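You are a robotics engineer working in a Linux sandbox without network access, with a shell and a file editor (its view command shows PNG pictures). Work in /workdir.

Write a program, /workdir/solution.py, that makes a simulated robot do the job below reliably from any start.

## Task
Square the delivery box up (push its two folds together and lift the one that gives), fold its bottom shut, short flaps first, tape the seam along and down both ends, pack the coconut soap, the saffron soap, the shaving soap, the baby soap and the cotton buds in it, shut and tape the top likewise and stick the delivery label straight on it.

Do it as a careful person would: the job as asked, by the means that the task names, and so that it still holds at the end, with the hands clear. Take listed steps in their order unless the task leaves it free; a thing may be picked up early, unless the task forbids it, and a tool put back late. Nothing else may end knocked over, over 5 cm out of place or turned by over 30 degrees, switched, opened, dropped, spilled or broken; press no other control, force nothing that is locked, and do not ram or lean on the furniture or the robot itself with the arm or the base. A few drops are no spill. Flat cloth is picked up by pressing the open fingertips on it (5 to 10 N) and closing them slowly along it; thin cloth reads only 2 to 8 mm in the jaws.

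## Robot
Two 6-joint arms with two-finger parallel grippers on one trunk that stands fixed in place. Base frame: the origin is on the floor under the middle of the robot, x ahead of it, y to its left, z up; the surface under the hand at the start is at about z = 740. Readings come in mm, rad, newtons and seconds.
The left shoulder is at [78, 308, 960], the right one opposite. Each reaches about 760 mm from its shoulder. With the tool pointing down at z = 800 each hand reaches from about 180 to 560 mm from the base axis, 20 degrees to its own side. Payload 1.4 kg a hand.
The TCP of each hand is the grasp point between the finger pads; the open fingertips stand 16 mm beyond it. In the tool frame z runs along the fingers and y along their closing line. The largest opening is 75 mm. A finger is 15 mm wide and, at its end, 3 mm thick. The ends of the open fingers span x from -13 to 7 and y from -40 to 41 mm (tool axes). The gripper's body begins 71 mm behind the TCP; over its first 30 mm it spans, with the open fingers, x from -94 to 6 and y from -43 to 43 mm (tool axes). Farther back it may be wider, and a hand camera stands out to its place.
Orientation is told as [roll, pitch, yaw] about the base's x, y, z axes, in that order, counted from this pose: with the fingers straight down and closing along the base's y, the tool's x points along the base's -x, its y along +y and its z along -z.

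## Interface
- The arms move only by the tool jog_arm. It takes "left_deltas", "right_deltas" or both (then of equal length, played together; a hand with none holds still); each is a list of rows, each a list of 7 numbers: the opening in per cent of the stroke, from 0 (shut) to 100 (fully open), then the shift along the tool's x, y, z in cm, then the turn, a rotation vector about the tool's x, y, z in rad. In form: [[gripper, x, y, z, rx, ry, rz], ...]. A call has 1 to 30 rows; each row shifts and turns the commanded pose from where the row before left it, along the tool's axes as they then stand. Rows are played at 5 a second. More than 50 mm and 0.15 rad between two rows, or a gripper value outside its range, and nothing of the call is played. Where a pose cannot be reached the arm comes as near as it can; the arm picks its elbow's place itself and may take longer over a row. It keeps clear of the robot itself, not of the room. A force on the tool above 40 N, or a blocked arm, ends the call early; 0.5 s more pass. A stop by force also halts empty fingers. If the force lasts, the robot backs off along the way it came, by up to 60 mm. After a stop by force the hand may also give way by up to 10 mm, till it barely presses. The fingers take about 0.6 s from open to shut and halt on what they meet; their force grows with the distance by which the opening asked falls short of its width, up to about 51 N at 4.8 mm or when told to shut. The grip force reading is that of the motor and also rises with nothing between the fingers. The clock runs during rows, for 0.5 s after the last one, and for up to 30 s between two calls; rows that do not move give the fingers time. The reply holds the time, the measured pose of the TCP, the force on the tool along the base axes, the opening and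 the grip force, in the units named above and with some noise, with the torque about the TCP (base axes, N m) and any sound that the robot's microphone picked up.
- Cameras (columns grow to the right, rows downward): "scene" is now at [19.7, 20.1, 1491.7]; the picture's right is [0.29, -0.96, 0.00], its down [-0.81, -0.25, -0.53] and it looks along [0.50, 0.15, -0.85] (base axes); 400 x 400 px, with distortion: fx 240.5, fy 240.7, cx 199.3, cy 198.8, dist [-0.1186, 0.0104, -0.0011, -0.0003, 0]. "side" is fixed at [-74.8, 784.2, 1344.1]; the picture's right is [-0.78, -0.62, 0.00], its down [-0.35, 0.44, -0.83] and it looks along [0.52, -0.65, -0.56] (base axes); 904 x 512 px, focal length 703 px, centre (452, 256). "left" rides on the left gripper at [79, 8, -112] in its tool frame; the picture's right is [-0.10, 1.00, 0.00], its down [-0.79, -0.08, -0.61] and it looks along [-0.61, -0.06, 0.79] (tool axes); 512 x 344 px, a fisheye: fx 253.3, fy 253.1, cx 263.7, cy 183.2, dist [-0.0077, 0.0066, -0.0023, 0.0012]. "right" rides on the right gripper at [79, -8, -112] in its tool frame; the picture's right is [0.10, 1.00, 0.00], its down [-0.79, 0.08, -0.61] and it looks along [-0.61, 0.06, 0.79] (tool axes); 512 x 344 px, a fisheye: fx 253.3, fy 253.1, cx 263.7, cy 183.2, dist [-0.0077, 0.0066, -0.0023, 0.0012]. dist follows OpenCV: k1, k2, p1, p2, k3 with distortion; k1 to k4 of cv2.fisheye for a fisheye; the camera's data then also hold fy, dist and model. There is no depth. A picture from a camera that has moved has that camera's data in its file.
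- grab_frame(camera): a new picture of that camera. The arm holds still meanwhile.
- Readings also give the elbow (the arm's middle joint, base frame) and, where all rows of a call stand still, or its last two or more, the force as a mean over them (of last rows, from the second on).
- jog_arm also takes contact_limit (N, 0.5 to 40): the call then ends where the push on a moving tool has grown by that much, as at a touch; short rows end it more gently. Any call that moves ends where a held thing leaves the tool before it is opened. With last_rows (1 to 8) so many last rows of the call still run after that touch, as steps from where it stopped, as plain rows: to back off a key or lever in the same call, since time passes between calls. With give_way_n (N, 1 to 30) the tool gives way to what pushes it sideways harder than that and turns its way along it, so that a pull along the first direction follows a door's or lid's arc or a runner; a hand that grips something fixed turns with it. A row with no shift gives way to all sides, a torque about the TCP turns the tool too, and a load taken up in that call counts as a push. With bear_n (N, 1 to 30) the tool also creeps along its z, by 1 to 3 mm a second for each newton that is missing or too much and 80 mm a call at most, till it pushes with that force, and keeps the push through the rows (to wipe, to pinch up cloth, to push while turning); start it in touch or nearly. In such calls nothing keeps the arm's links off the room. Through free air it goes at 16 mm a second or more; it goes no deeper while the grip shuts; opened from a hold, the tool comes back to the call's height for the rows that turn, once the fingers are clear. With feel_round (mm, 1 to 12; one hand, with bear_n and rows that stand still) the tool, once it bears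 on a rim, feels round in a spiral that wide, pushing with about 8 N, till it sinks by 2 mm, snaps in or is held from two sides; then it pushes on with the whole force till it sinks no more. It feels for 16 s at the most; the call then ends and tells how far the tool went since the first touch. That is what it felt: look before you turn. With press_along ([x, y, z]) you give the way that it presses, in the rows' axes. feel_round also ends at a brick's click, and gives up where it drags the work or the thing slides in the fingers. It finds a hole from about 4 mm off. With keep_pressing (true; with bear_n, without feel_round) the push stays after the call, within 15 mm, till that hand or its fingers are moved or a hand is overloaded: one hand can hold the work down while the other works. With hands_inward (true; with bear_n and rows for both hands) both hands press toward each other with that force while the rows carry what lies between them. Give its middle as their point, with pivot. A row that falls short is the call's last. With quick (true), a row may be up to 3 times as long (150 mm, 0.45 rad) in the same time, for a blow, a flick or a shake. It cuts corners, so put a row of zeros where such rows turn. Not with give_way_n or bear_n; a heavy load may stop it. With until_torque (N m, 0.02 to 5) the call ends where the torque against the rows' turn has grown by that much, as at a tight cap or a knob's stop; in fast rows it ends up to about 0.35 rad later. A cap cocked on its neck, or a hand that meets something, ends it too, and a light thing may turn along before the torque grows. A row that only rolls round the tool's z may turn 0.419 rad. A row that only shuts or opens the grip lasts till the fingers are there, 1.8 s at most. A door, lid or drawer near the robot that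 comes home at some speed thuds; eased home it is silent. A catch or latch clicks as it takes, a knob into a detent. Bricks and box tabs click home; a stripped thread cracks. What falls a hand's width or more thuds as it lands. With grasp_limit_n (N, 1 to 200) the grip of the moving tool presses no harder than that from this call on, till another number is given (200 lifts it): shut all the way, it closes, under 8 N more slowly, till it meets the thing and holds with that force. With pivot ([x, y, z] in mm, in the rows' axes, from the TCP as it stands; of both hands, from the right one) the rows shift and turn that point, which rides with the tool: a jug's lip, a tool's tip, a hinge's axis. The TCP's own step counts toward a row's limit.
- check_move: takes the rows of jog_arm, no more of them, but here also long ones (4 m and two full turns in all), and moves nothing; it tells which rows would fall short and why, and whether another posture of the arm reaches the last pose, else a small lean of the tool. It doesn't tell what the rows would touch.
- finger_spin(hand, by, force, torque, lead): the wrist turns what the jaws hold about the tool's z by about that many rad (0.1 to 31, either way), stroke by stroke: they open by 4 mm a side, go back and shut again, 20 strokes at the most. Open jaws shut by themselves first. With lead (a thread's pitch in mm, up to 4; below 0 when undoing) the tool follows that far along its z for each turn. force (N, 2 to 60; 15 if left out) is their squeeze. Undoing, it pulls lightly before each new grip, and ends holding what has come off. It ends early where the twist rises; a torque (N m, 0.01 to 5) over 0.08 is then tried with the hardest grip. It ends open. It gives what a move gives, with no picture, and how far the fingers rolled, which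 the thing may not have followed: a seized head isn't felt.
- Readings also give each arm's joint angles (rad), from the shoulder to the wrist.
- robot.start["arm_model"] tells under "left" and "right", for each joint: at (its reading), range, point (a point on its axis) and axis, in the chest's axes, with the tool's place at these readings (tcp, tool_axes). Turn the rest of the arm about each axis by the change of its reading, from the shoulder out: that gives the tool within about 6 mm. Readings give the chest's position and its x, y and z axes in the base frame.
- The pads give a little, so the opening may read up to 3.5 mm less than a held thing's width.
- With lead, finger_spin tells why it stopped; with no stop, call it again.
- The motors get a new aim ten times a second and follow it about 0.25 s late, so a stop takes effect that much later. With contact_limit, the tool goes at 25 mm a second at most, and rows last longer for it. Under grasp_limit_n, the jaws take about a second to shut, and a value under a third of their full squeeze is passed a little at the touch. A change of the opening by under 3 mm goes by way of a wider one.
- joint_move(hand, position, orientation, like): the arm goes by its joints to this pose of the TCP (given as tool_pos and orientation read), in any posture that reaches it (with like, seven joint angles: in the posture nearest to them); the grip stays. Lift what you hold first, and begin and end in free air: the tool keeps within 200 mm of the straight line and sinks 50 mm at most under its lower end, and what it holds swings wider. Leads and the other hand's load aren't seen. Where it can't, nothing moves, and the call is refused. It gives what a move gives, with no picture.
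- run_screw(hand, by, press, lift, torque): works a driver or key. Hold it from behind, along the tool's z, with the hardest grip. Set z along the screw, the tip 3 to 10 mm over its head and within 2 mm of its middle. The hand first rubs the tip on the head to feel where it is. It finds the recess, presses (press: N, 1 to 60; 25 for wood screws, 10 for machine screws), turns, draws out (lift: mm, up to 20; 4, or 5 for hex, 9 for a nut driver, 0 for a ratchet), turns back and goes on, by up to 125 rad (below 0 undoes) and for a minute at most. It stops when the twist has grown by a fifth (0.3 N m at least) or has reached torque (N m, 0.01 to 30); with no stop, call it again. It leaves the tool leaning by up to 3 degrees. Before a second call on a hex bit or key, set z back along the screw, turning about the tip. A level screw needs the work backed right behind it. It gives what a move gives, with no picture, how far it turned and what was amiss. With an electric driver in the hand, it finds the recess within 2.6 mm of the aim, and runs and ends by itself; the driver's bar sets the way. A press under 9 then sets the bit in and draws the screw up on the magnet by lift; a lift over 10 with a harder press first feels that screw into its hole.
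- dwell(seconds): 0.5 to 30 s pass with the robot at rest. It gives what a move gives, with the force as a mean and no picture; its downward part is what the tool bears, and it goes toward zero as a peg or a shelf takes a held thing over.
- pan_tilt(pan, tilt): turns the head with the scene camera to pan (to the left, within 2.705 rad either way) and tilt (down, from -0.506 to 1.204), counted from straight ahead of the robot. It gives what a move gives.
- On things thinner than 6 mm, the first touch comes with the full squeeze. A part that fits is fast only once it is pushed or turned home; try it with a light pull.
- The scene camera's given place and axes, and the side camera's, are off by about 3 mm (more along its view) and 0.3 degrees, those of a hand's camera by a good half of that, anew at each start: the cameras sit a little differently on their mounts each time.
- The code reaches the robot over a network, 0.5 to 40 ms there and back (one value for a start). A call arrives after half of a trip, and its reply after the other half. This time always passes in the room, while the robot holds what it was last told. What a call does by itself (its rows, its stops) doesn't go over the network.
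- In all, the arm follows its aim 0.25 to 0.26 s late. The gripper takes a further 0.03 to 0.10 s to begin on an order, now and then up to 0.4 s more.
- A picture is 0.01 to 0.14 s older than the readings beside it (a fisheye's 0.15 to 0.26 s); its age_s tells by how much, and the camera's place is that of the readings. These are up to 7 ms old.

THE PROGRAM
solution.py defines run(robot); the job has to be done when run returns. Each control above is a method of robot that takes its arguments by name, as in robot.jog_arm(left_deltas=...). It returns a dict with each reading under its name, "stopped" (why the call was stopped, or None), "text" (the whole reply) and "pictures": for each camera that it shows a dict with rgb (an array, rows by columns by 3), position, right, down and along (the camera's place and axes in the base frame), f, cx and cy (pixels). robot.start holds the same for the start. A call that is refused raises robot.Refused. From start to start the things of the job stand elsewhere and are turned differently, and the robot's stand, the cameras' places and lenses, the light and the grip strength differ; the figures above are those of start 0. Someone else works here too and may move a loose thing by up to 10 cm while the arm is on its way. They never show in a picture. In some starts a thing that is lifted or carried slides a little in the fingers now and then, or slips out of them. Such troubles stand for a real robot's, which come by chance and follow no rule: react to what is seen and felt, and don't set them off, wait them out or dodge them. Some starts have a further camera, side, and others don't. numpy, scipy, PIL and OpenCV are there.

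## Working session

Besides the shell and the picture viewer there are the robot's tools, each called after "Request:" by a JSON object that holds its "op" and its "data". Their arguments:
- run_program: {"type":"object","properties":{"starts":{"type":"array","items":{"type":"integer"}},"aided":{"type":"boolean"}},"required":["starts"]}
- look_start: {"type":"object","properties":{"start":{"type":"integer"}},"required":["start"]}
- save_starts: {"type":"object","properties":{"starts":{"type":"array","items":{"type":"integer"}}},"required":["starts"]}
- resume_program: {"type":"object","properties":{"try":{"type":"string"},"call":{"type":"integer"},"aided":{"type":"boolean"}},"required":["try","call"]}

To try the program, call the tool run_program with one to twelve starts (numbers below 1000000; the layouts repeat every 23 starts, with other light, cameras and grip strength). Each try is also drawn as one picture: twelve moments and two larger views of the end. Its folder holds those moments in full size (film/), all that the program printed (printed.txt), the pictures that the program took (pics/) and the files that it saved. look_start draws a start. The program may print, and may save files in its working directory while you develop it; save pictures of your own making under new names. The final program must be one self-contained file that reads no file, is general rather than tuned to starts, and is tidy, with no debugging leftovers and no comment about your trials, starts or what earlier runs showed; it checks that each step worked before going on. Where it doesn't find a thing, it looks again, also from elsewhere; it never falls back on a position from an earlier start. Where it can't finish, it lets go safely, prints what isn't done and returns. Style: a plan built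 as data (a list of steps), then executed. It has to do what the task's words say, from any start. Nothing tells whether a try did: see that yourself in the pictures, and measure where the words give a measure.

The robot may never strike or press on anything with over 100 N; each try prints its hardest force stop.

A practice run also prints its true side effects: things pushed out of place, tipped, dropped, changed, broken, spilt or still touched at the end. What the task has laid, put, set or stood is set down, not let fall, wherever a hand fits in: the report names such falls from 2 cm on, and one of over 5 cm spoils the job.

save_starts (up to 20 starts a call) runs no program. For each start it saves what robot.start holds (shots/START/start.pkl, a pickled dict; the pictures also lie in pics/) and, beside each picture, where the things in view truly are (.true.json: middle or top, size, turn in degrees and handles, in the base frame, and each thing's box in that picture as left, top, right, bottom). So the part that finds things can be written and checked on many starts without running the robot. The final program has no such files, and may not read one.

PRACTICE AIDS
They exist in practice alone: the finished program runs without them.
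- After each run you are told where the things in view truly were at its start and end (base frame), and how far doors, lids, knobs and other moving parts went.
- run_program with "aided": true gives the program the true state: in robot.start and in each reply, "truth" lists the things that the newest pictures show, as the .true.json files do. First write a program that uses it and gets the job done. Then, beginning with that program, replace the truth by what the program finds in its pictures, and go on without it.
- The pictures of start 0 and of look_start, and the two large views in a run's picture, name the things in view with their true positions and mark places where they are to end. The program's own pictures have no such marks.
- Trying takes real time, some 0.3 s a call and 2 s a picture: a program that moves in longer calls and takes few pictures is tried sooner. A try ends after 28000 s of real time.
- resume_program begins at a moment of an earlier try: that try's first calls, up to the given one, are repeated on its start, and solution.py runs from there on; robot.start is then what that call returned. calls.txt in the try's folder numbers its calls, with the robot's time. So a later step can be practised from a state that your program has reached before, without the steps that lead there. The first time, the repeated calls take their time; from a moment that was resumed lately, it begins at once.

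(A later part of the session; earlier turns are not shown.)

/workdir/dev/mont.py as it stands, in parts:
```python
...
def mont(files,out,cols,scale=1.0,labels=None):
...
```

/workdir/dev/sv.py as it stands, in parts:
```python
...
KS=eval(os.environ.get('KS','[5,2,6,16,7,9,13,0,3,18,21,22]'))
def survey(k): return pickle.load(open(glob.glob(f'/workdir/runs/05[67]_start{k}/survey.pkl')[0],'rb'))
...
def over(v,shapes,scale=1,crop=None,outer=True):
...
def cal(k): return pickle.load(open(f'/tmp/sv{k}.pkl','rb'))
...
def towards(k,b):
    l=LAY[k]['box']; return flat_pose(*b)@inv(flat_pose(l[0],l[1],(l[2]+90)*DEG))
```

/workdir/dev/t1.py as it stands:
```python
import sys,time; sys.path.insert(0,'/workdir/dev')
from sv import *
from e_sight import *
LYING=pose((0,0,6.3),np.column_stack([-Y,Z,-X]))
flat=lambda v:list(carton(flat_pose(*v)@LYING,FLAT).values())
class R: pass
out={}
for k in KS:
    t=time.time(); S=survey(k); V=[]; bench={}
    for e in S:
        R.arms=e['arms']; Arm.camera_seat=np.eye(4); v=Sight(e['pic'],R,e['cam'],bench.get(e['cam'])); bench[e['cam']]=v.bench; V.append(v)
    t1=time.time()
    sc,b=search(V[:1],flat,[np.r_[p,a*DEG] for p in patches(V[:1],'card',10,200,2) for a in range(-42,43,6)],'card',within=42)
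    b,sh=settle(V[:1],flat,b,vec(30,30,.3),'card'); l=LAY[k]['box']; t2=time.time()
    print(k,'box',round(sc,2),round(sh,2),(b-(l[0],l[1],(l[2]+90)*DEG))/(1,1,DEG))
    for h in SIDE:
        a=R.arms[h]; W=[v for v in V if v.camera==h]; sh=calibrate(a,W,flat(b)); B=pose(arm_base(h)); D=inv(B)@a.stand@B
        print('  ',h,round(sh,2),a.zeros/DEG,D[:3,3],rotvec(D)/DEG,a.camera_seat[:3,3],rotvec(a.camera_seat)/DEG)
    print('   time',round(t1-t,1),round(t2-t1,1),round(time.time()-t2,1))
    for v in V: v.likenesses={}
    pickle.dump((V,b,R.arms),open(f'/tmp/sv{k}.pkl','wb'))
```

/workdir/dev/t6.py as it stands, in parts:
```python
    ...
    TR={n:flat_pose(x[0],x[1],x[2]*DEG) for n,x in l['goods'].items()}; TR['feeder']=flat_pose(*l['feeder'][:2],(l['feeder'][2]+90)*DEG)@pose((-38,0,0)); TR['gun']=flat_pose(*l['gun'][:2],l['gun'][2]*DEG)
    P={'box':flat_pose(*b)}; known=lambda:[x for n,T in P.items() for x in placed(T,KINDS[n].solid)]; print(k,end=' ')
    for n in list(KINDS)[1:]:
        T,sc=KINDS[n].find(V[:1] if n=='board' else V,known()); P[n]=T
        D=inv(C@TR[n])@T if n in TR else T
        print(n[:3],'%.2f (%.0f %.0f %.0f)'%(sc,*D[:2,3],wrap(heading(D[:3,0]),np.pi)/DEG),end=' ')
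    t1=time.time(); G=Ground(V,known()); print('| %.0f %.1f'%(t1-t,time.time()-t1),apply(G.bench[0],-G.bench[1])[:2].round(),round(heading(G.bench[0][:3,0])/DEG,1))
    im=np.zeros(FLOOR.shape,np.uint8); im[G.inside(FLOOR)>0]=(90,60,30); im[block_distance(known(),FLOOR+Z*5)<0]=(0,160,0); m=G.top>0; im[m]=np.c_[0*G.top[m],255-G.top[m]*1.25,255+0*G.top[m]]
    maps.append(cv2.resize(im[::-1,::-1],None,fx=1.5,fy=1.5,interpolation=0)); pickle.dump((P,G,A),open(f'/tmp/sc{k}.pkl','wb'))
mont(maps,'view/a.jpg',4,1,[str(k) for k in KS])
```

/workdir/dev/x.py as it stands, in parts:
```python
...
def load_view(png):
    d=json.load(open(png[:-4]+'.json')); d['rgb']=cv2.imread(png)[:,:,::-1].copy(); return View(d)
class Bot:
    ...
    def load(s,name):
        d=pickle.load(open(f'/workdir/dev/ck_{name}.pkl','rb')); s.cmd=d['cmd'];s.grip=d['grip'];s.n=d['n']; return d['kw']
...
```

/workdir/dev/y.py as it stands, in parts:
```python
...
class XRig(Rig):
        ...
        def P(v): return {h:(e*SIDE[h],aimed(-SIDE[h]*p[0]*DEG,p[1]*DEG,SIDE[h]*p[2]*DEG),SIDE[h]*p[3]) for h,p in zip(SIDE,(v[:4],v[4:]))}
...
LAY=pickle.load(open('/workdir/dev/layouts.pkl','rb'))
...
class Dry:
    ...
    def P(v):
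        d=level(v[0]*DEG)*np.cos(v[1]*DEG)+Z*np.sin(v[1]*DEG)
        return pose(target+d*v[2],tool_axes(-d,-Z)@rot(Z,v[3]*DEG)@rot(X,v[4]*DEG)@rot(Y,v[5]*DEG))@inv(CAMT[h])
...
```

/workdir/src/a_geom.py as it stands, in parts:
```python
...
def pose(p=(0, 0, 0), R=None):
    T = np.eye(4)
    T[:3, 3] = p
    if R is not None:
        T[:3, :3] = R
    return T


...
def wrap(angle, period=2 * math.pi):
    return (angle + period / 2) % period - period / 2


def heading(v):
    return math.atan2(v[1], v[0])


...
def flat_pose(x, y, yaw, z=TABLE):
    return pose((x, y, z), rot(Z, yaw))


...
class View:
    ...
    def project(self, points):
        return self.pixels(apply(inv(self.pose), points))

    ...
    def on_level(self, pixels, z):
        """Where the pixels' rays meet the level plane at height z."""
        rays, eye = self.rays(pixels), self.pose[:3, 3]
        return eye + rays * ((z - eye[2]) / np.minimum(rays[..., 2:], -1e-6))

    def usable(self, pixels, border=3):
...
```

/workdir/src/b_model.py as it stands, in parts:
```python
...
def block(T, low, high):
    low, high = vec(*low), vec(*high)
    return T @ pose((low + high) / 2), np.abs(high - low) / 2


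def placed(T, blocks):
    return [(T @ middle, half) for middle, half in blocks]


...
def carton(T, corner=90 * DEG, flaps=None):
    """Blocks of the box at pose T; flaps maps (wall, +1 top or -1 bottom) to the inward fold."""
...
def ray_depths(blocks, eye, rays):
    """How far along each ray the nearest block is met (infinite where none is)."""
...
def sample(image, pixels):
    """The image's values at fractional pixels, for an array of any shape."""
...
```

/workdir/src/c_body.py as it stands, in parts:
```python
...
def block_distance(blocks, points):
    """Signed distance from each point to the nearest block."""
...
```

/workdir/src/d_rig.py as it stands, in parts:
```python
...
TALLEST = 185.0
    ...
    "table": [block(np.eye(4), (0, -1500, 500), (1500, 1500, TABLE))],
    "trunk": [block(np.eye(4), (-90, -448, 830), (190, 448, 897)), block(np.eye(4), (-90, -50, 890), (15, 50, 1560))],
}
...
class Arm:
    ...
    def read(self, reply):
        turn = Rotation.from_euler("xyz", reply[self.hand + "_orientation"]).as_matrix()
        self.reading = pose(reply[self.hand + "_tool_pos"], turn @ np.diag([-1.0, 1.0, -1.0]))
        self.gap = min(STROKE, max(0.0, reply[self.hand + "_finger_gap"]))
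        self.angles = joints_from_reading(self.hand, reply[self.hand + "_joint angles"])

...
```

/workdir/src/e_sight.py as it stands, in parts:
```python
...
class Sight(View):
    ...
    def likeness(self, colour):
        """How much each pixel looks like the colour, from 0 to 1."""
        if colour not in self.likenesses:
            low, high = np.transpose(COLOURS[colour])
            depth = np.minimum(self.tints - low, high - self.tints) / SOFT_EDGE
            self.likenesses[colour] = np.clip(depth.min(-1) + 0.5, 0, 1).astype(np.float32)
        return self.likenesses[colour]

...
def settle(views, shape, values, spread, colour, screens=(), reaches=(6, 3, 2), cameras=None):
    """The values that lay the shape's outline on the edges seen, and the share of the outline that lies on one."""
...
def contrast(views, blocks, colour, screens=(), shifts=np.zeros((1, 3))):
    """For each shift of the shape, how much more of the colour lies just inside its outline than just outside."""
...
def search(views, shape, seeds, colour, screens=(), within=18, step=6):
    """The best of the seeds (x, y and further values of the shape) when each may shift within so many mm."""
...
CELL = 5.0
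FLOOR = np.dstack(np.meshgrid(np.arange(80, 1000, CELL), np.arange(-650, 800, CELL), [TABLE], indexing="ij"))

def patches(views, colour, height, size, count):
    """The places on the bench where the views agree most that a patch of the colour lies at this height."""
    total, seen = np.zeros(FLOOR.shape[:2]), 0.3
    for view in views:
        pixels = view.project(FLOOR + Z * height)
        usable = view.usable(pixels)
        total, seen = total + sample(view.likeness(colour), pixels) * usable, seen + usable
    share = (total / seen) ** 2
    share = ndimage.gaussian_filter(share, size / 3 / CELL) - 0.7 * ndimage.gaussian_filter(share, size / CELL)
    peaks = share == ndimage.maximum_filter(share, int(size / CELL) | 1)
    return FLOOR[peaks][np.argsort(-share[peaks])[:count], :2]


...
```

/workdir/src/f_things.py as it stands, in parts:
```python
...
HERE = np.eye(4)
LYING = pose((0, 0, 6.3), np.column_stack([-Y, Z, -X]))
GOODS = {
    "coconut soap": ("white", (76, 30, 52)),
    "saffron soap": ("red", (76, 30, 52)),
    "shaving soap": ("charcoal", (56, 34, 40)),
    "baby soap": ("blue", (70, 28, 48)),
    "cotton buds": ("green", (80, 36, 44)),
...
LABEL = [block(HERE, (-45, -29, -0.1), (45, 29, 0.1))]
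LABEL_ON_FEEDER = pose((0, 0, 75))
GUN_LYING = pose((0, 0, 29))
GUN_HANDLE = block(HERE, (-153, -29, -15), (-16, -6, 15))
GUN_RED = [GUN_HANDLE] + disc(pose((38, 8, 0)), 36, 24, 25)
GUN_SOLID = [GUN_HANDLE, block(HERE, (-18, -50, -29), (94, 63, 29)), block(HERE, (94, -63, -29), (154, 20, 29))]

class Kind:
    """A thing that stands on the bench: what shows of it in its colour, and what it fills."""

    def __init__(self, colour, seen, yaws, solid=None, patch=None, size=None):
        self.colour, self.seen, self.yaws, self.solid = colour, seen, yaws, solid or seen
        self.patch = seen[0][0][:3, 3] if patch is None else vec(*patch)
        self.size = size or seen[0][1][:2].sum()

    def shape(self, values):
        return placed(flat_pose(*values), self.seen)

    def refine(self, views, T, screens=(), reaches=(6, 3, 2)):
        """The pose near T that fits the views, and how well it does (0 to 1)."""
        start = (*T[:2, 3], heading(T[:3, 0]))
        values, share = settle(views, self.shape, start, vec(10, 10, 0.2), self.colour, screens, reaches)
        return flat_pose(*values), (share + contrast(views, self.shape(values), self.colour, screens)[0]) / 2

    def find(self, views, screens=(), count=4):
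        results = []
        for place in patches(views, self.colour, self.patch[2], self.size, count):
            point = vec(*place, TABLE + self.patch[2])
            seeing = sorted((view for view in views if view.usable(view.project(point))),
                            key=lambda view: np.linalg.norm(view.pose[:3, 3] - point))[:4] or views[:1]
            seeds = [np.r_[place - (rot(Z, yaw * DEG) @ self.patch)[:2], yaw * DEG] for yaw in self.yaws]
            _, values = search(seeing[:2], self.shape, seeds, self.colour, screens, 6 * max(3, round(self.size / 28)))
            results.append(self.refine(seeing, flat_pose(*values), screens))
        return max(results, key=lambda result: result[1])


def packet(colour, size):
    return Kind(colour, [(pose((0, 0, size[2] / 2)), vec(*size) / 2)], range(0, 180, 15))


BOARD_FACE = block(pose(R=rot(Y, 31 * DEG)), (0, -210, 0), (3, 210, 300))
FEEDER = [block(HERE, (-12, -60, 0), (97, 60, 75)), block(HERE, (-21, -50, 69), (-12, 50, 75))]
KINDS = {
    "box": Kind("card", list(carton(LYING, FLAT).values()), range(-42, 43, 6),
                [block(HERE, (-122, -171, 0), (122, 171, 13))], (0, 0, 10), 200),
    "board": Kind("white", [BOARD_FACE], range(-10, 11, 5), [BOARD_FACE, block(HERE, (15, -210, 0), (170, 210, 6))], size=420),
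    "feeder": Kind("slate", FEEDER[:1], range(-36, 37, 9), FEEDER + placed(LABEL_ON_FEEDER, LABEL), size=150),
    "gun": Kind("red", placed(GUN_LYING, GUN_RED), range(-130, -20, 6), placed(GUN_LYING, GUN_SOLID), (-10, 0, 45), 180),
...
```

```bash
cd /workdir; cat > dev/t7.py <<'E'
import sys,time; sys.path.insert(0,'/workdir/dev')
from sv import *
from f_things import *
ims=[]
for k in (3,18):
    V,b,A=cal(k); S=survey(k); print([ (t['name'],t.get('centre'),t.get('size')) for t in S[14]['truth'] if 'box' not in t['name'] and 'soap' not in t['name']][:8])
    C=towards(k,b); l=LAY[k]; G=C@flat_pose(*l['gun'][:2],l['gun'][2]*DEG)
    print(V[0].on_level([[200,268],[200,270]],893),V[0].on_level([[200,268]],836))
    for v in (V[14],):
        ims.append(over(v,[],1.25)); ims.append(cv2.resize(cv2.cvtColor((v.likeness('bench')*255).astype(np.uint8),cv2.COLOR_GRAY2BGR),None,fx=1.25,fy=1.25))
    ims.append(over(V[-2],[placed(G,KINDS['gun'].seen)],1.25))
mont(ims,'view/a.jpg',3,1)
E
python3 dev/t7.py
```

```text
[('cotton buds', [623.0, 218.0, 762.0], [80.0, 36.0, 44.0]), ('delivery label', [390.0, -182.0, 815.0], [58.0, 90.0, 0.0]), ('red price ticket', [515.0, 485.0, 755.0], [54.0, 16.0, 31.0]), ('square upright', [605.0, 525.0, 828.0], [16.0, 16.0, 166.0]), ('display hook', [402.0, 492.0, 751.0], [22.0, 99.0, 24.0]), ('thumb nut', [515.0, 555.0, 747.0], [25.0, 25.0, 14.0]), ('square upright', [605.0, 585.0, 828.0], [16.0, 16.0, 166.0])]
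[[146.16  47.18 893.  ]
 [141.05  45.88 893.  ]] [[158.37  50.13 836.  ]]
[('cotton buds', [569.0, 410.0, 762.0], [80.0, 36.0, 44.0]), ('delivery label', [400.0, -200.0, 815.0], [58.0, 90.0, 0.0]), ('red price ticket', [515.0, 485.0, 755.0], [54.0, 16.0, 31.0]), ('display hook', [402.0, 492.0, 751.0], [22.0, 99.0, 24.0]), ('square upright', [605.0, 525.0, 828.0], [16.0, 16.0, 166.0]), ('display hook', [402.0, 554.0, 751.0], [22.0, 99.0, 24.0])]
[[150.43  47.79 893.  ]
 [145.41  46.52 893.  ]] [[163.04  50.8  836.  ]]
```

View /workdir/view/a.jpg

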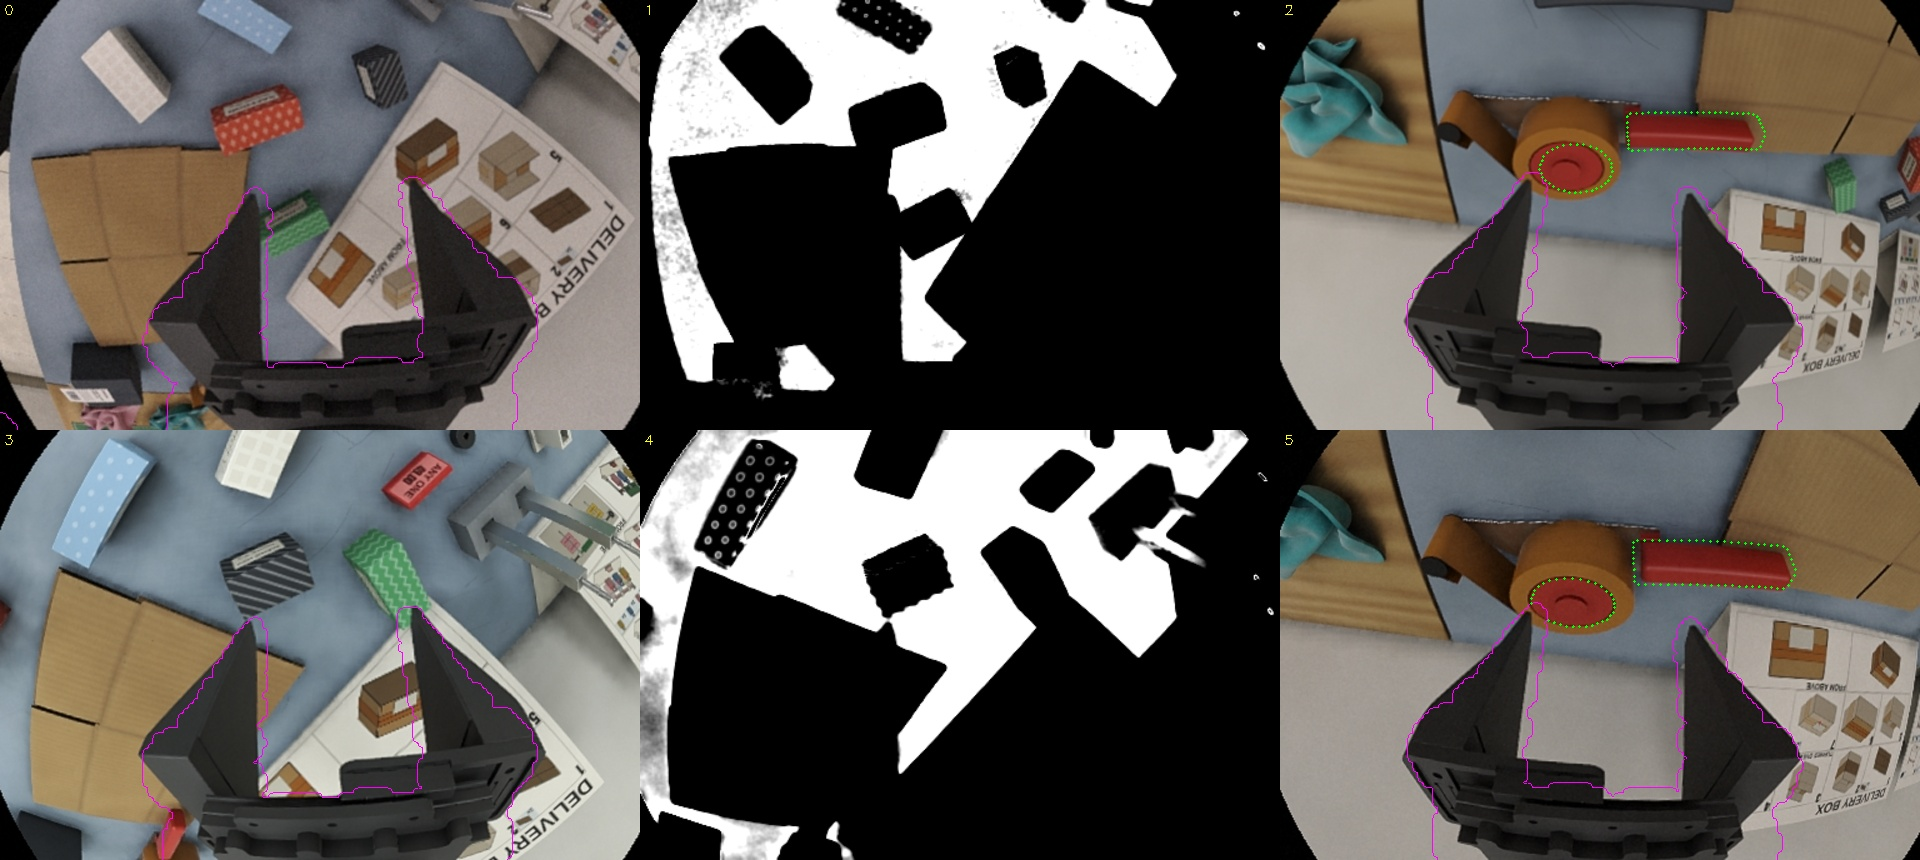

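```bash
cd /workdir; cat > dev/t7.py <<'E'
import sys,time; sys.path.insert(0,'/workdir/dev')
from sv import *
ims=[]
for k in (0,4):
  for c in ('side','scene'):
    f=glob.glob(f'shots/{k}/pics/*{c}.png')
    if f:
      v=load_view(f[0]); ims.append(over(v,[FIXED['trunk'][:1]],0.7 if c=='side' else 0.9,outer=False))
mont(ims,'view/a.jpg',2,1)
print(np.array([l['gun'] for l in LAY.values()] if isinstance(LAY,dict) else [l['gun'] for l in LAY]).T[:,:23])
E
python3 dev/t7.py
```

```text
[[ 616  662  540  644  608  498  804  628  666  574  624  606  614  750  654  702  762  610  658  730  680  600  716]
 [-100 -122 -186 -130  -82  -22 -198 -226 -276 -278 -144 -222 -140 -170 -180  -82 -190 -128 -126  -94 -224 -130 -174]
 [ -70  -66  -74  -72  -76  -90  -62  -70  -72  -60  -68  -74  -72  -66  -72  -72  -76  -68  -72  -72  -72  -70  -72]]
```

View /workdir/view/a.jpg

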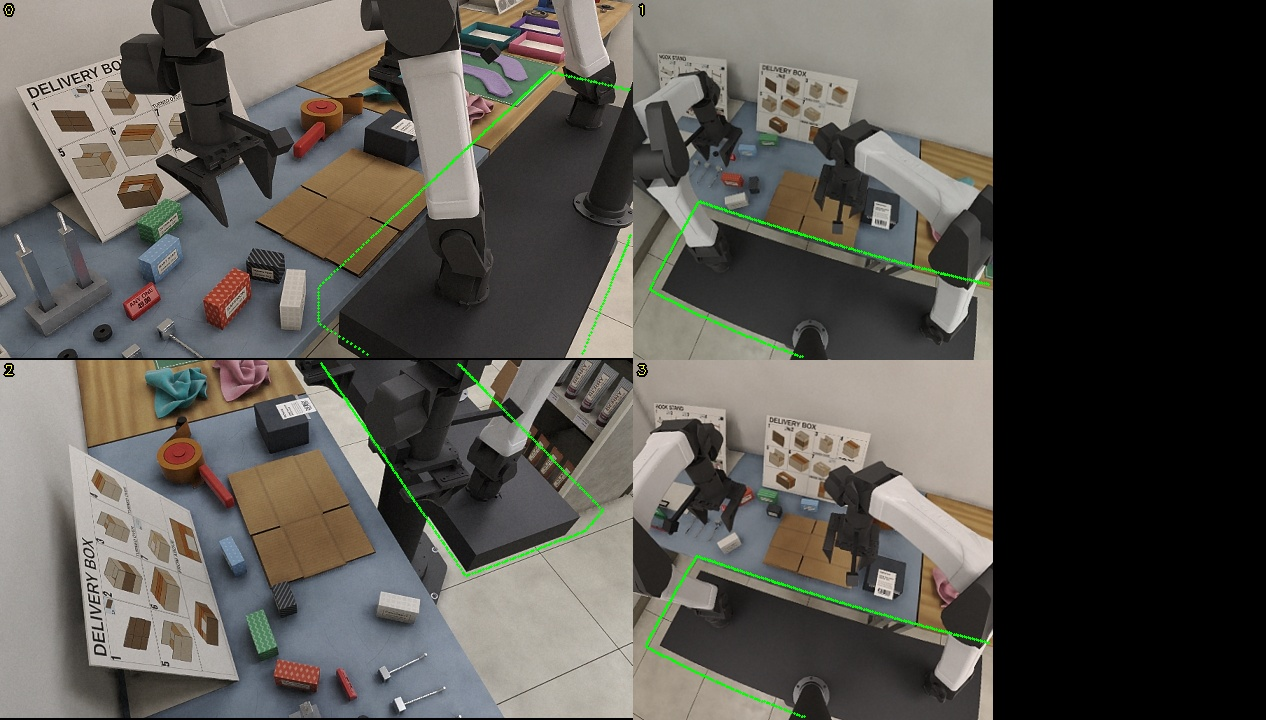

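```bash
cd /workdir; cat > dev/t7.py <<'E'
import sys,time; sys.path.insert(0,'/workdir/dev')
from sv import *
V={(k,c):load_view(glob.glob(f'shots/{k}/pics/*{c}.png')[0]) for k in (0,4) for c in ('side','scene')}
def tri(obs):
    r=least_squares(lambda p:np.concatenate([V[k].project(p)-np.array(q) for k,q in obs]),[170,440,880]); print(r.x,r.fun)
tri([((0,'side'),(486,425)),((0,'scene'),(67/.9,218/.9)),((4,'side'),(477/.7,190/.7)),((4,'scene'),(65/.9,212/.9))])
tri([((0,'side'),(485,459)),((4,'side'),(467/.7,210/.7))])
tri([((4,'side'),(577/.7,158/.7)),((4,'scene'),(32/.9,285/.9))])
E
python3 dev/t7.py
```

```text
[165.5  429.47 875.24] [ 3.09  1.89  2.41 -6.87  1.36  0.23  1.94 -5.81]
[172.08 428.94 823.58] [-3.    2.97 -0.7  -6.18]
[-76.18 425.87 850.73] [-1.07  0.06 -1.95  0.65]
```

```bash
cd /workdir; cat > dev/t7.py <<'E'
import sys,time; sys.path.insert(0,'/workdir/dev')
from sv import *
V={(k,c):load_view(glob.glob(f'shots/{k}/pics/*{c}.png')[0]) for k in (0,4) for c in ('side','scene')}
for z in (850,875,893):
  print(z,[V[k].on_level(q,z)[:2].round() for k,q in [((0,'side'),(486,425)),((0,'scene'),(67/.9,218/.9)),((4,'side'),(477/.7,190/.7)),((4,'scene'),(65/.9,212/.9))]])
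B=[block(np.eye(4),(-75,-428,823),(160,428,875))]
mont([over(v,[B],s,(vec(120,400,860),200/s),outer=False) for v,s in zip(V.values(),(2,4,2,4))],'view/a.jpg',4,1)
E
python3 dev/t7.py
```

```text
850 [array([182., 410.]), array([150., 442.]), array([150., 417.]), array([154., 442.])]
875 [array([169., 429.]), array([145., 425.]), array([167., 428.]), array([149., 426.])]
893 [array([160., 443.]), array([141., 413.]), array([179., 436.]), array([145., 414.])]
```

View /workdir/view/a.jpg

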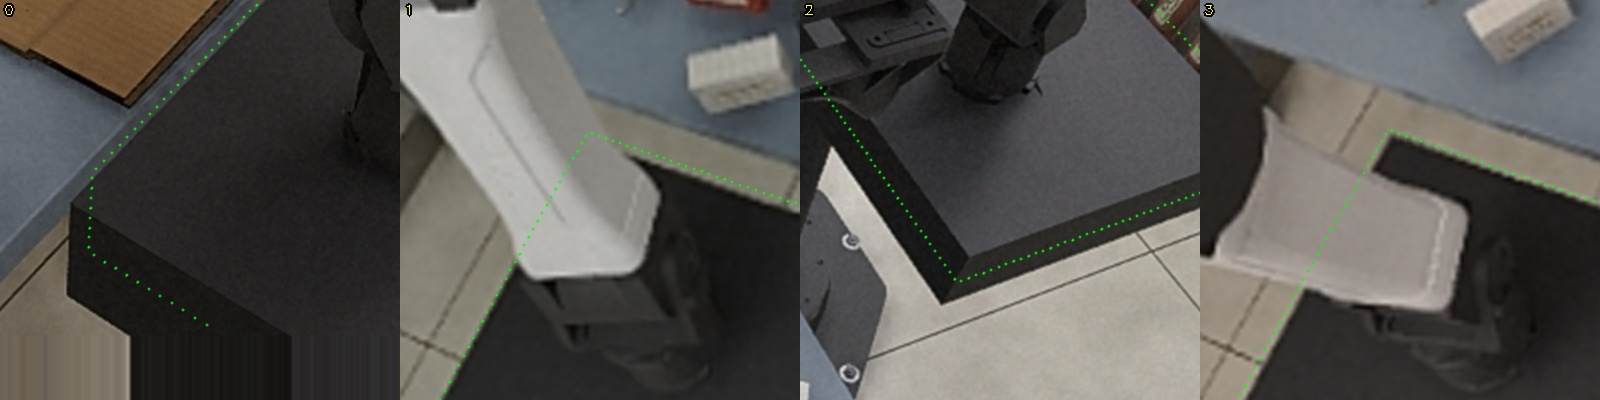

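```bash
cd /workdir; cat > dev/t7.py <<'E'
import sys,time; sys.path.insert(0,'/workdir/dev')
from sv import *
V=[load_view(glob.glob(f'shots/{k}/pics/*{c}.png')[0]) for k in (0,4) for c in ('side','scene')]; S=(2,4,2,4)
px=lambda i,q:((V[i].project(vec(120,400,860))*S[i]).astype(int)+np.array(q)-199.5+.5)/S[i]-.5
def tri(obs):
    r=least_squares(lambda p:np.concatenate([V[k].project(p)-px(k,q) for k,q in obs]),[170,440,880]); print(r.x,r.fun)
tri([(0,(72,203)),(2,(168,257)),(3,(191,134))])
tri([(0,(68,295)),(2,(144,303))])
E
python3 dev/t7.py
```

```text
[164.94 432.83 857.41] [ 1.28 -1.13  0.85  2.53  1.27 -0.89]
[163.9  433.99 796.7 ] [ 1.65 -1.6   0.41  3.41]
```

```bash
cd /workdir
python3 - <<'E'
import re
def sub(f,a,b):
    s=open(f).read(); assert s.count(a)==1,(f,a,s.count(a)); open(f,'w').write(s.replace(a,b))
sub('src/d_rig.py','(-90, -448, 830), (190, 448, 897)','(-75, -434, 796), (165, 434, 862)')
sub('src/e_sight.py','def patches(views, colour, height, size, count):','def patches(views, colour, height, size, count, where):')
sub('src/e_sight.py','''    share = (total / seen) ** 2
''','''    share = (total / seen) ** 2 * where
''')
s=open('src/f_things.py').read()
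s=s[:s.index('class Kind:')]+'''class Kind:
    """A thing that stands on the bench: what shows of it in its colour, and what it fills."""

    def __init__(self, colour, seen, yaws, solid=None, patch=None, size=None):
        self.colour, self.seen, self.yaws, self.solid = colour, seen, yaws, solid or seen
        self.patch = seen[0][0][:3, 3] if patch is None else vec(*patch)
        self.size = size or seen[0][1][:2].sum()

    def shape(self, values):
        return placed(flat_pose(*values), self.seen)

    def refine(self, views, T, screens=(), reaches=(6, 3, 2)):
        """The pose near T that fits the views, and how well it does (0 to 1)."""
        start = (*T[:2, 3], heading(T[:3, 0]))
        values, share = settle(views, self.shape, start, vec(10, 10, 0.2), self.colour, screens, reaches)
        return flat_pose(*values), (share + contrast(views, self.shape(values), self.colour, screens)[0]) / 2

    def find(self, views, screens=(), where=True, count=4):
        results = []
        for place in patches(views, self.colour, self.patch[2], self.size, count, where):
            seeing = nearest_views(views, vec(*place, TABLE + self.patch[2]), screens)[:4] or views[:1]
            seeds = [np.r_[place - (rot(Z, yaw * DEG) @ self.patch)[:2], yaw * DEG] for yaw in self.yaws]
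            _, values = search(seeing[:2], self.shape, seeds, self.colour, screens, 6 * max(3, round(self.size / 28)))
            results.append(self.refine(seeing, flat_pose(*values), screens))
            if results[-1][1] > 0.72:
                break
        return max(results, key=lambda result: result[1])


def nearest_views(views, point, screens):
    """The views that show the point, the nearest first."""
    def distance(view):
        way = point - view.pose[:3, 3]
        far = np.linalg.norm(way)
        shown = view.usable(view.project(point)) and ray_depths(screens, view.pose[:3, 3], way / far) > far
        return far if shown else np.inf

    return sorted((view for view in views if distance(view) < np.inf), key=distance)


def packet(colour, size):
    return Kind(colour, [(pose((0, 0, size[2] / 2)), vec(*size) / 2)], range(0, 180, 15))


BOARD_FACE = block(pose(R=rot(Y, 31 * DEG)), (0, -210, 0), (3, 210, 300))
BOARD_HEM = block(pose(R=rot(Y, 31 * DEG)), (0, -210, 0), (3, 210, 110))
FEEDER = [block(HERE, (-12, -60, 0), (97, 60, 75)), block(HERE, (-21, -50, 69), (-12, 50, 75))]
KINDS = {
    "box": Kind("card", list(carton(LYING, FLAT).values()), range(-42, 43, 6),
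                [block(HERE, (-122, -171, 0), (122, 171, 13))], (0, 0, 10), 200),
    "board": Kind("white", [BOARD_HEM], range(-15, 16, 3), [BOARD_FACE, block(HERE, (15, -210, 0), (170, 210, 6))], size=420),
    "feeder": Kind("slate", FEEDER[:1], range(-36, 37, 9), FEEDER + placed(LABEL_ON_FEEDER, LABEL), size=150),
    "gun": Kind("red", placed(GUN_LYING, GUN_RED), range(-130, -20, 6), placed(GUN_LYING, GUN_SOLID), (38, 8, 54), 72),
    **{name: packet(*looks) for name, looks in GOODS.items()},
}


class Ground:
    """The bench's extent, and the distance to whatever stands on it besides the known things."""

    LOW, BROAD = 45.0, 19.0

    def __init__(self, views):
        self.bare = np.zeros(FLOOR.shape[:2], bool)
        for view in views:
            bench = ndimage.binary_opening(view.likeness("bench") > 0.5, np.ones((3, 3))).astype(np.float32)
            self.bare |= self._seen(view) & (sample(bench, view.project(FLOOR)) > 0.9)
        labels, _ = ndimage.label(ndimage.binary_dilation(ndimage.binary_opening(self.bare, np.ones((5, 5))), iterations=4))
        cells = FLOOR[self.bare & (labels == np.bincount(labels[labels > 0]).argmax())][:, :2]
        frame = flat_pose(0, 0, wrap(cv2.minAreaRect(cells.astype(np.float32))[2] * DEG, math.pi / 2))
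        low, high = np.percentile(cells @ frame[:2, :2], (0.3, 99.7), axis=0)
        self.bench = block(frame, (*low, -500), (*high, 500))
        self.beyond = [block(frame, (low[0], low[1] - 900, 0), (high[0], low[1] - 25, 50)),
                       block(frame, (high[0] + 10, -1500, 0), (high[0] + 300, 1500, 900))]
        self.distances = None

    @staticmethod
    def _seen(view):
        steep = np.linalg.norm(FLOOR - view.pose[:3, 3], axis=-1) < 2.4 * (view.pose[2, 3] - TABLE)
        return steep & view.usable(view.project(FLOOR))

    def map_clutter(self, views, known):
        """Whatever covers the bench is taken to be low, or tall where its foot is broad."""
        covered = np.zeros(FLOOR.shape[:2], bool)
        for view in views:
            behind = view.covered([(T, half + 7) for T, half in known]).astype(np.float32)
            covered |= self._seen(view) & (sample(behind, view.project(FLOOR)) < 0.5)
        covered &= ~self.bare & (self.inside(FLOOR) > 14) & (block_distance(known, FLOOR) > 8)
        depth = CELL * ndimage.distance_transform_edt(ndimage.binary_opening(covered, np.ones((2, 2))))
        self.top = np.select([depth > self.BROAD, depth > 0], [TALLEST, self.LOW], -1.0)
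        filled = ndimage.maximum_filter(self.top, 2)[::2, ::2, None] >= np.arange(0, 320, 10.0)
        self.distances = np.minimum(10 * ndimage.distance_transform_edt(~filled), 500) - 5

    def clutter(self, points):
        index = np.moveaxis(points - FLOOR[0, 0], -1, 0) / 10
        return ndimage.map_coordinates(self.distances, index, order=1, mode="nearest")

    def inside(self, points):
        return -block_distance([self.bench], points)
'''
s=s.replace("(-153, -29, -15), (-16, -6, 15)","(-152, -29, -15), (-19, -6, 15)")
open('src/f_things.py','w').write(s)
sub('dev/t6.py',"""print(k,end=' ')
""","""print(k,end=' '); G=Ground(V)
""")
sub('dev/t6.py',"else V,known()); P","else V,known(),(G.inside(FLOOR)>0)&(block_distance(known(),FLOOR)>0)&(np.abs(FLOOR[...,1]-b[1])<480)); P")
sub('dev/t6.py',"G=Ground(V,known())","G.map_clutter(V,known())")
E
cat > dev/ed.py <<'E'
def sub(f,a,b):
    f=f if '/' in f else '/workdir/src/'+f; s=open(f).read(); assert s.count(a)==1,(f,a,s.count(a)); open(f,'w').write(s.replace(a,b))
def cut(f,a,b,new):
    "replace from the start of a up to the start of b (None: end)"
    f=f if '/' in f else '/workdir/src/'+f; s=open(f).read(); assert s.count(a)==1,(f,a,s.count(a)); i=s.index(a); j=len(s) if b is None else s.index(b,i+len(a)); open(f,'w').write(s[:i]+new+s[j:])
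E
export OMP_NUM_THREADS=1 OPENBLAS_NUM_THREADS=1; (KS=[5,2,6,16,7,9,13] python3 dev/t1.py >/dev/null & KS=[0,3,18,21,22] python3 dev/t1.py > /dev/null; wait); python3 dev/t6.py
```

```text
5 boa 0.72 (600 266 -4) fee 0.62 (-3 -2 1) gun 0.77 (87 49 10) coc 0.67 (2 -2 1) saf 0.76 (3 2 -0) sha 0.67 (2 -1 1) bab 0.57 (-6 -1 -1) cot 0.72 (3 0 -0) | 6 0.6 [ 185. -320.] 0.0
2 boa 0.75 (592 105 0) fee 0.56 (-1 -2 -0) gun 0.77 (41 5 -1) coc 0.80 (-0 -3 -0) saf 0.44 (3 -9 24) sha 0.90 (0 0 1) bab 0.78 (-0 -1 0) cot 0.84 (-1 1 -0) | 4 0.6 [ 180. -415.] 0.0
6 boa 0.37 (1039 79 -12) fee 0.50 (4 6 -3) gun 0.84 (-25 1 -3) coc 0.81 (0 2 1) saf 0.89 (5 -1 2) sha 0.63 (4 2 3) bab 0.82 (-2 2 -1) cot 0.81 (8 1 3) | 5 0.6 [ 375. -375.] 0.0
16 boa 0.48 (909 180 -8) fee 0.65 (-1 -2 -0) gun 0.82 (-5 3 -0) coc 0.42 (292 359 73) saf 0.83 (2 -1 -0) sha 0.76 (0 -2 2) bab 0.78 (-2 -1 0) cot 0.86 (-2 1 0) | 5 0.7 [ 381. -411.] 0.3
7 boa 0.79 (636 134 0) fee 0.41 (3 0 6) gun 0.82 (6 1 -2) coc 0.90 (0 2 -0) saf 0.80 (-2 1 1) sha 0.85 (-2 -2 -1) bab 0.76 (-1 0 1) cot 0.88 (-1 -3 -1) | 5 0.7 [ 230. -420.] 0.0
9 boa 0.77 (593 40 -0) fee 0.64 (-3 0 0) gun 0.86 (4 -4 -8) coc 0.88 (-2 1 -0) saf 0.91 (1 -2 0) sha 0.75 (-1 2 0) bab 0.85 (-2 -0 -1) cot 0.88 (-1 -1 -0) | 5 0.7 [ 184. -481.] 0.8
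13 boa 0.39 (1036 103 -12) fee 0.66 (4 -2 1) gun 0.77 (9 9 -9) coc 0.90 (2 -2 2) saf 0.88 (-3 1 1) sha 0.79 (-4 -2 1) bab 0.76 (1 -0 -0) cot 0.85 (-0 -5 0) | 5 0.6 [ 380. -370.] 0.0
0 boa 0.75 (647 286 -1) fee 0.33 (8 -8 5) gun 0.75 (-16 -5 -7) coc 0.63 (-1 1 -5) saf 0.62 (-3 -1 -1) sha 0.72 (-1 2 1) bab 0.60 (4 2 -10) cot 0.68 (4 0 2) | 6 0.6 [ 225. -270.] 0.0
3 boa 0.78 (694 269 2) fee 0.63 (-3 -1 -0) gun 0.85 (8 1 -4) coc 0.95 (-0 -4 0) saf 0.81 (-2 1 -0) sha 0.83 (-1 -2 -0) bab 0.84 (1 2 -1) cot 0.90 (-0 2 -1) | 5 0.6 [ 277. -327.] 0.3
18 boa 0.75 (675 224 7) fee 0.77 (-2 -2 -0) gun 0.81 (-2 2 -3) coc 0.93 (0 -0 -1) saf 0.84 (-1 -1 0) sha 0.78 (-2 0 0) bab 0.69 (-1 -0 -1) cot 0.88 (0 1 -1) | 5 0.7 [ 286. -341.] 0.3
21 boa 0.78 (650 229 -2) fee 0.64 (1 -2 1) gun 0.78 (9 -0 -7) coc 0.94 (-1 1 0) saf 0.54 (515 26 -2) sha 0.70 (-1 0 -1) bab 0.81 (2 1 -0) cot 0.91 (-2 -0 -0) | 6 0.7 [ 239. -315.] 1.0
22 boa 0.54 (881 193 -1) fee 0.68 (-3 -1 1) gun 0.77 (2 1 -6) coc 0.89 (4 1 -0) saf 0.90 (2 -2 0) sha 0.79 (-4 1 -1) bab 0.76 (1 2 1) cot 0.76 (-1 -2 0) | 5 0.6 [ 325. -370.] 0.0Traceback (most recent call last):
  File "/workdir/dev/t1.py", line 13, in <module>
    sc,b=search(V[:1],flat,[np.r_[p,a*DEG] for p in patches(V[:1],'card',10,200,2) for a in range(-42,43,6)],'card',within=42)
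                                                    ~~~~~~~^^^^^^^^^^^^^^^^^^^^^^^
TypeError: patches() missing 1 required positional argument: 'where'
Traceback (most recent call last):
  File "/workdir/dev/t1.py", line 13, in <module>
    sc,b=search(V[:1],flat,[np.r_[p,a*DEG] for p in patches(V[:1],'card',10,200,2) for a in range(-42,43,6)],'card',within=42)
                                                    ~~~~~~~^^^^^^^^^^^^^^^^^^^^^^^
TypeError: patches() missing 1 required positional argument: 'where'
```

View /workdir/view/a.jpg

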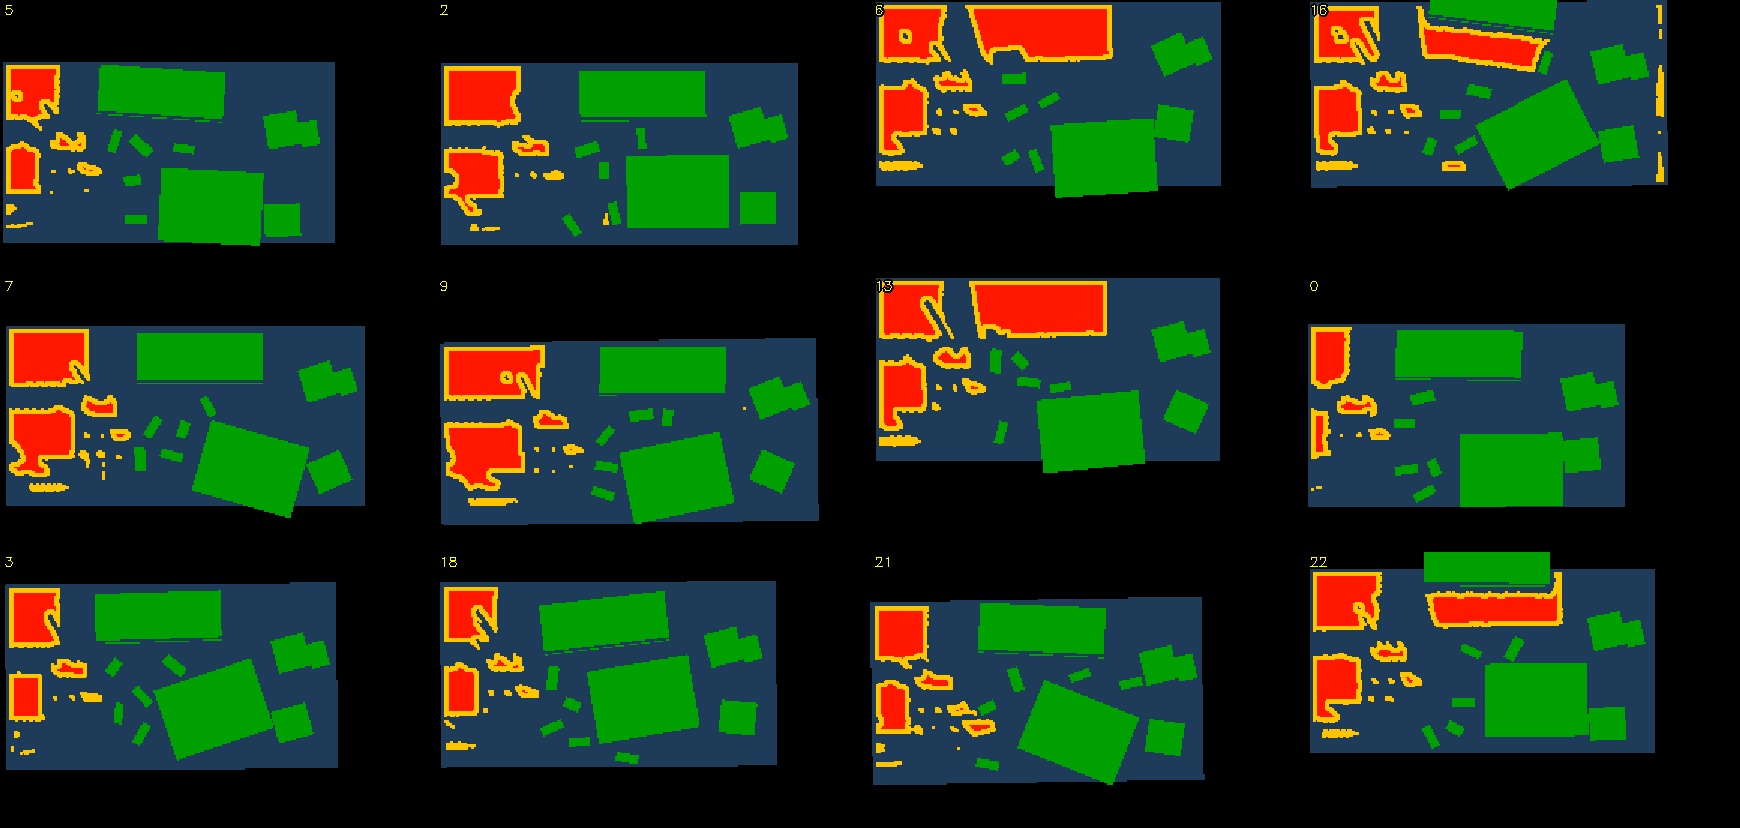

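```bash
cd /workdir; export OMP_NUM_THREADS=1 OPENBLAS_NUM_THREADS=1; sed -i "s/10,200,2)/10,200,2,True)/" dev/t1.py; (KS=[5,2,6,16,7,9,13] python3 dev/t1.py >/dev/null & KS=[0,3,18,21,22] python3 dev/t1.py > /dev/null; wait)
cat > dev/t7.py <<'E'
import sys,time; sys.path.insert(0,'/workdir/dev')
from sv import *
from f_things import *
ims=[]
for k in KS:
    V,b,A=cal(k); C=towards(k,b); P,G,_=pickle.load(open(f'/tmp/sc{k}.pkl','rb'))
    t=[t for e in survey(k) for t in e['truth'] if 'gun' in t['name']]
    if t: D=inv(C@flat_pose(*t[0]['centre'][:2],t[0]['yaw']*DEG))@P['gun']; print(k,D[:2,3].round(),round(heading(D[:3,0])/DEG,1),end='; ')
print()
for k,n in ((16,'coconut soap'),(21,'saffron soap'),(2,'saffron soap')):
    V,b,A=cal(k); C=towards(k,b); x=LAY[k]['goods'][n]; T=C@flat_pose(x[0],x[1],x[2]*DEG); K=KINDS[n]; P,G,_=pickle.load(open(f'/tmp/sc{k}.pkl','rb'))
    known=[x for m in ('box','board','feeder','gun') for x in placed(P[m],KINDS[m].solid)]
    print(k,T[:2,3],patches(V,K.colour,26,K.size,8,(G.inside(FLOOR)>0)&(block_distance(known,FLOOR+25*Z)>0)&~G.bare).tolist())
    W=nearest_views(V,T[:3,3]+26*Z,known)[:4]; print(K.refine(W,T,known)[1])
    ims+=[over(v,[placed(T,K.seen)],2,(T[:3,3]+26*Z,70)) for v in W]
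mont(ims,'view/a.jpg',6,1)
E
python3 dev/t7.py
```

```text
5 [1. 0.] -1.1; 2 [ 1. -3.] 0.3; 6 [-2.  5.] 1.6; 16 [2. 3.] 0.8; 7 [ 2. -2.] -0.2; 9 [ 2. -4.] 0.5; 13 [2. 5.] 0.5; 0 [-0. -0.] -0.2; 3 [1. 3.] 0.4; 18 [1. 3.] 0.2; 21 [1. 3.] -0.7; 22 [2. 1.] -1.2; 
16 [440.62 299.8 ] [[815.0, 215.0], [785.0, 10.0], [650.0, 645.0], [830.0, 375.0], [615.0, 735.0], [600.0, 645.0], [935.0, 650.0], [935.0, 25.0]]
0.8631981743706597
21 [408.82 421.01] [[420.0, 445.0], [595.0, -90.0], [685.0, -210.0], [655.0, 695.0], [995.0, 670.0], [995.0, 675.0], [995.0, 680.0], [995.0, 685.0]]
0.9103076510959202
2 [287.2  210.09] [[410.0, 390.0], [310.0, 210.0], [545.0, -170.0], [530.0, -120.0], [640.0, -285.0], [995.0, 640.0], [995.0, 645.0], [995.0, 650.0]]
0.8360398203771819
```

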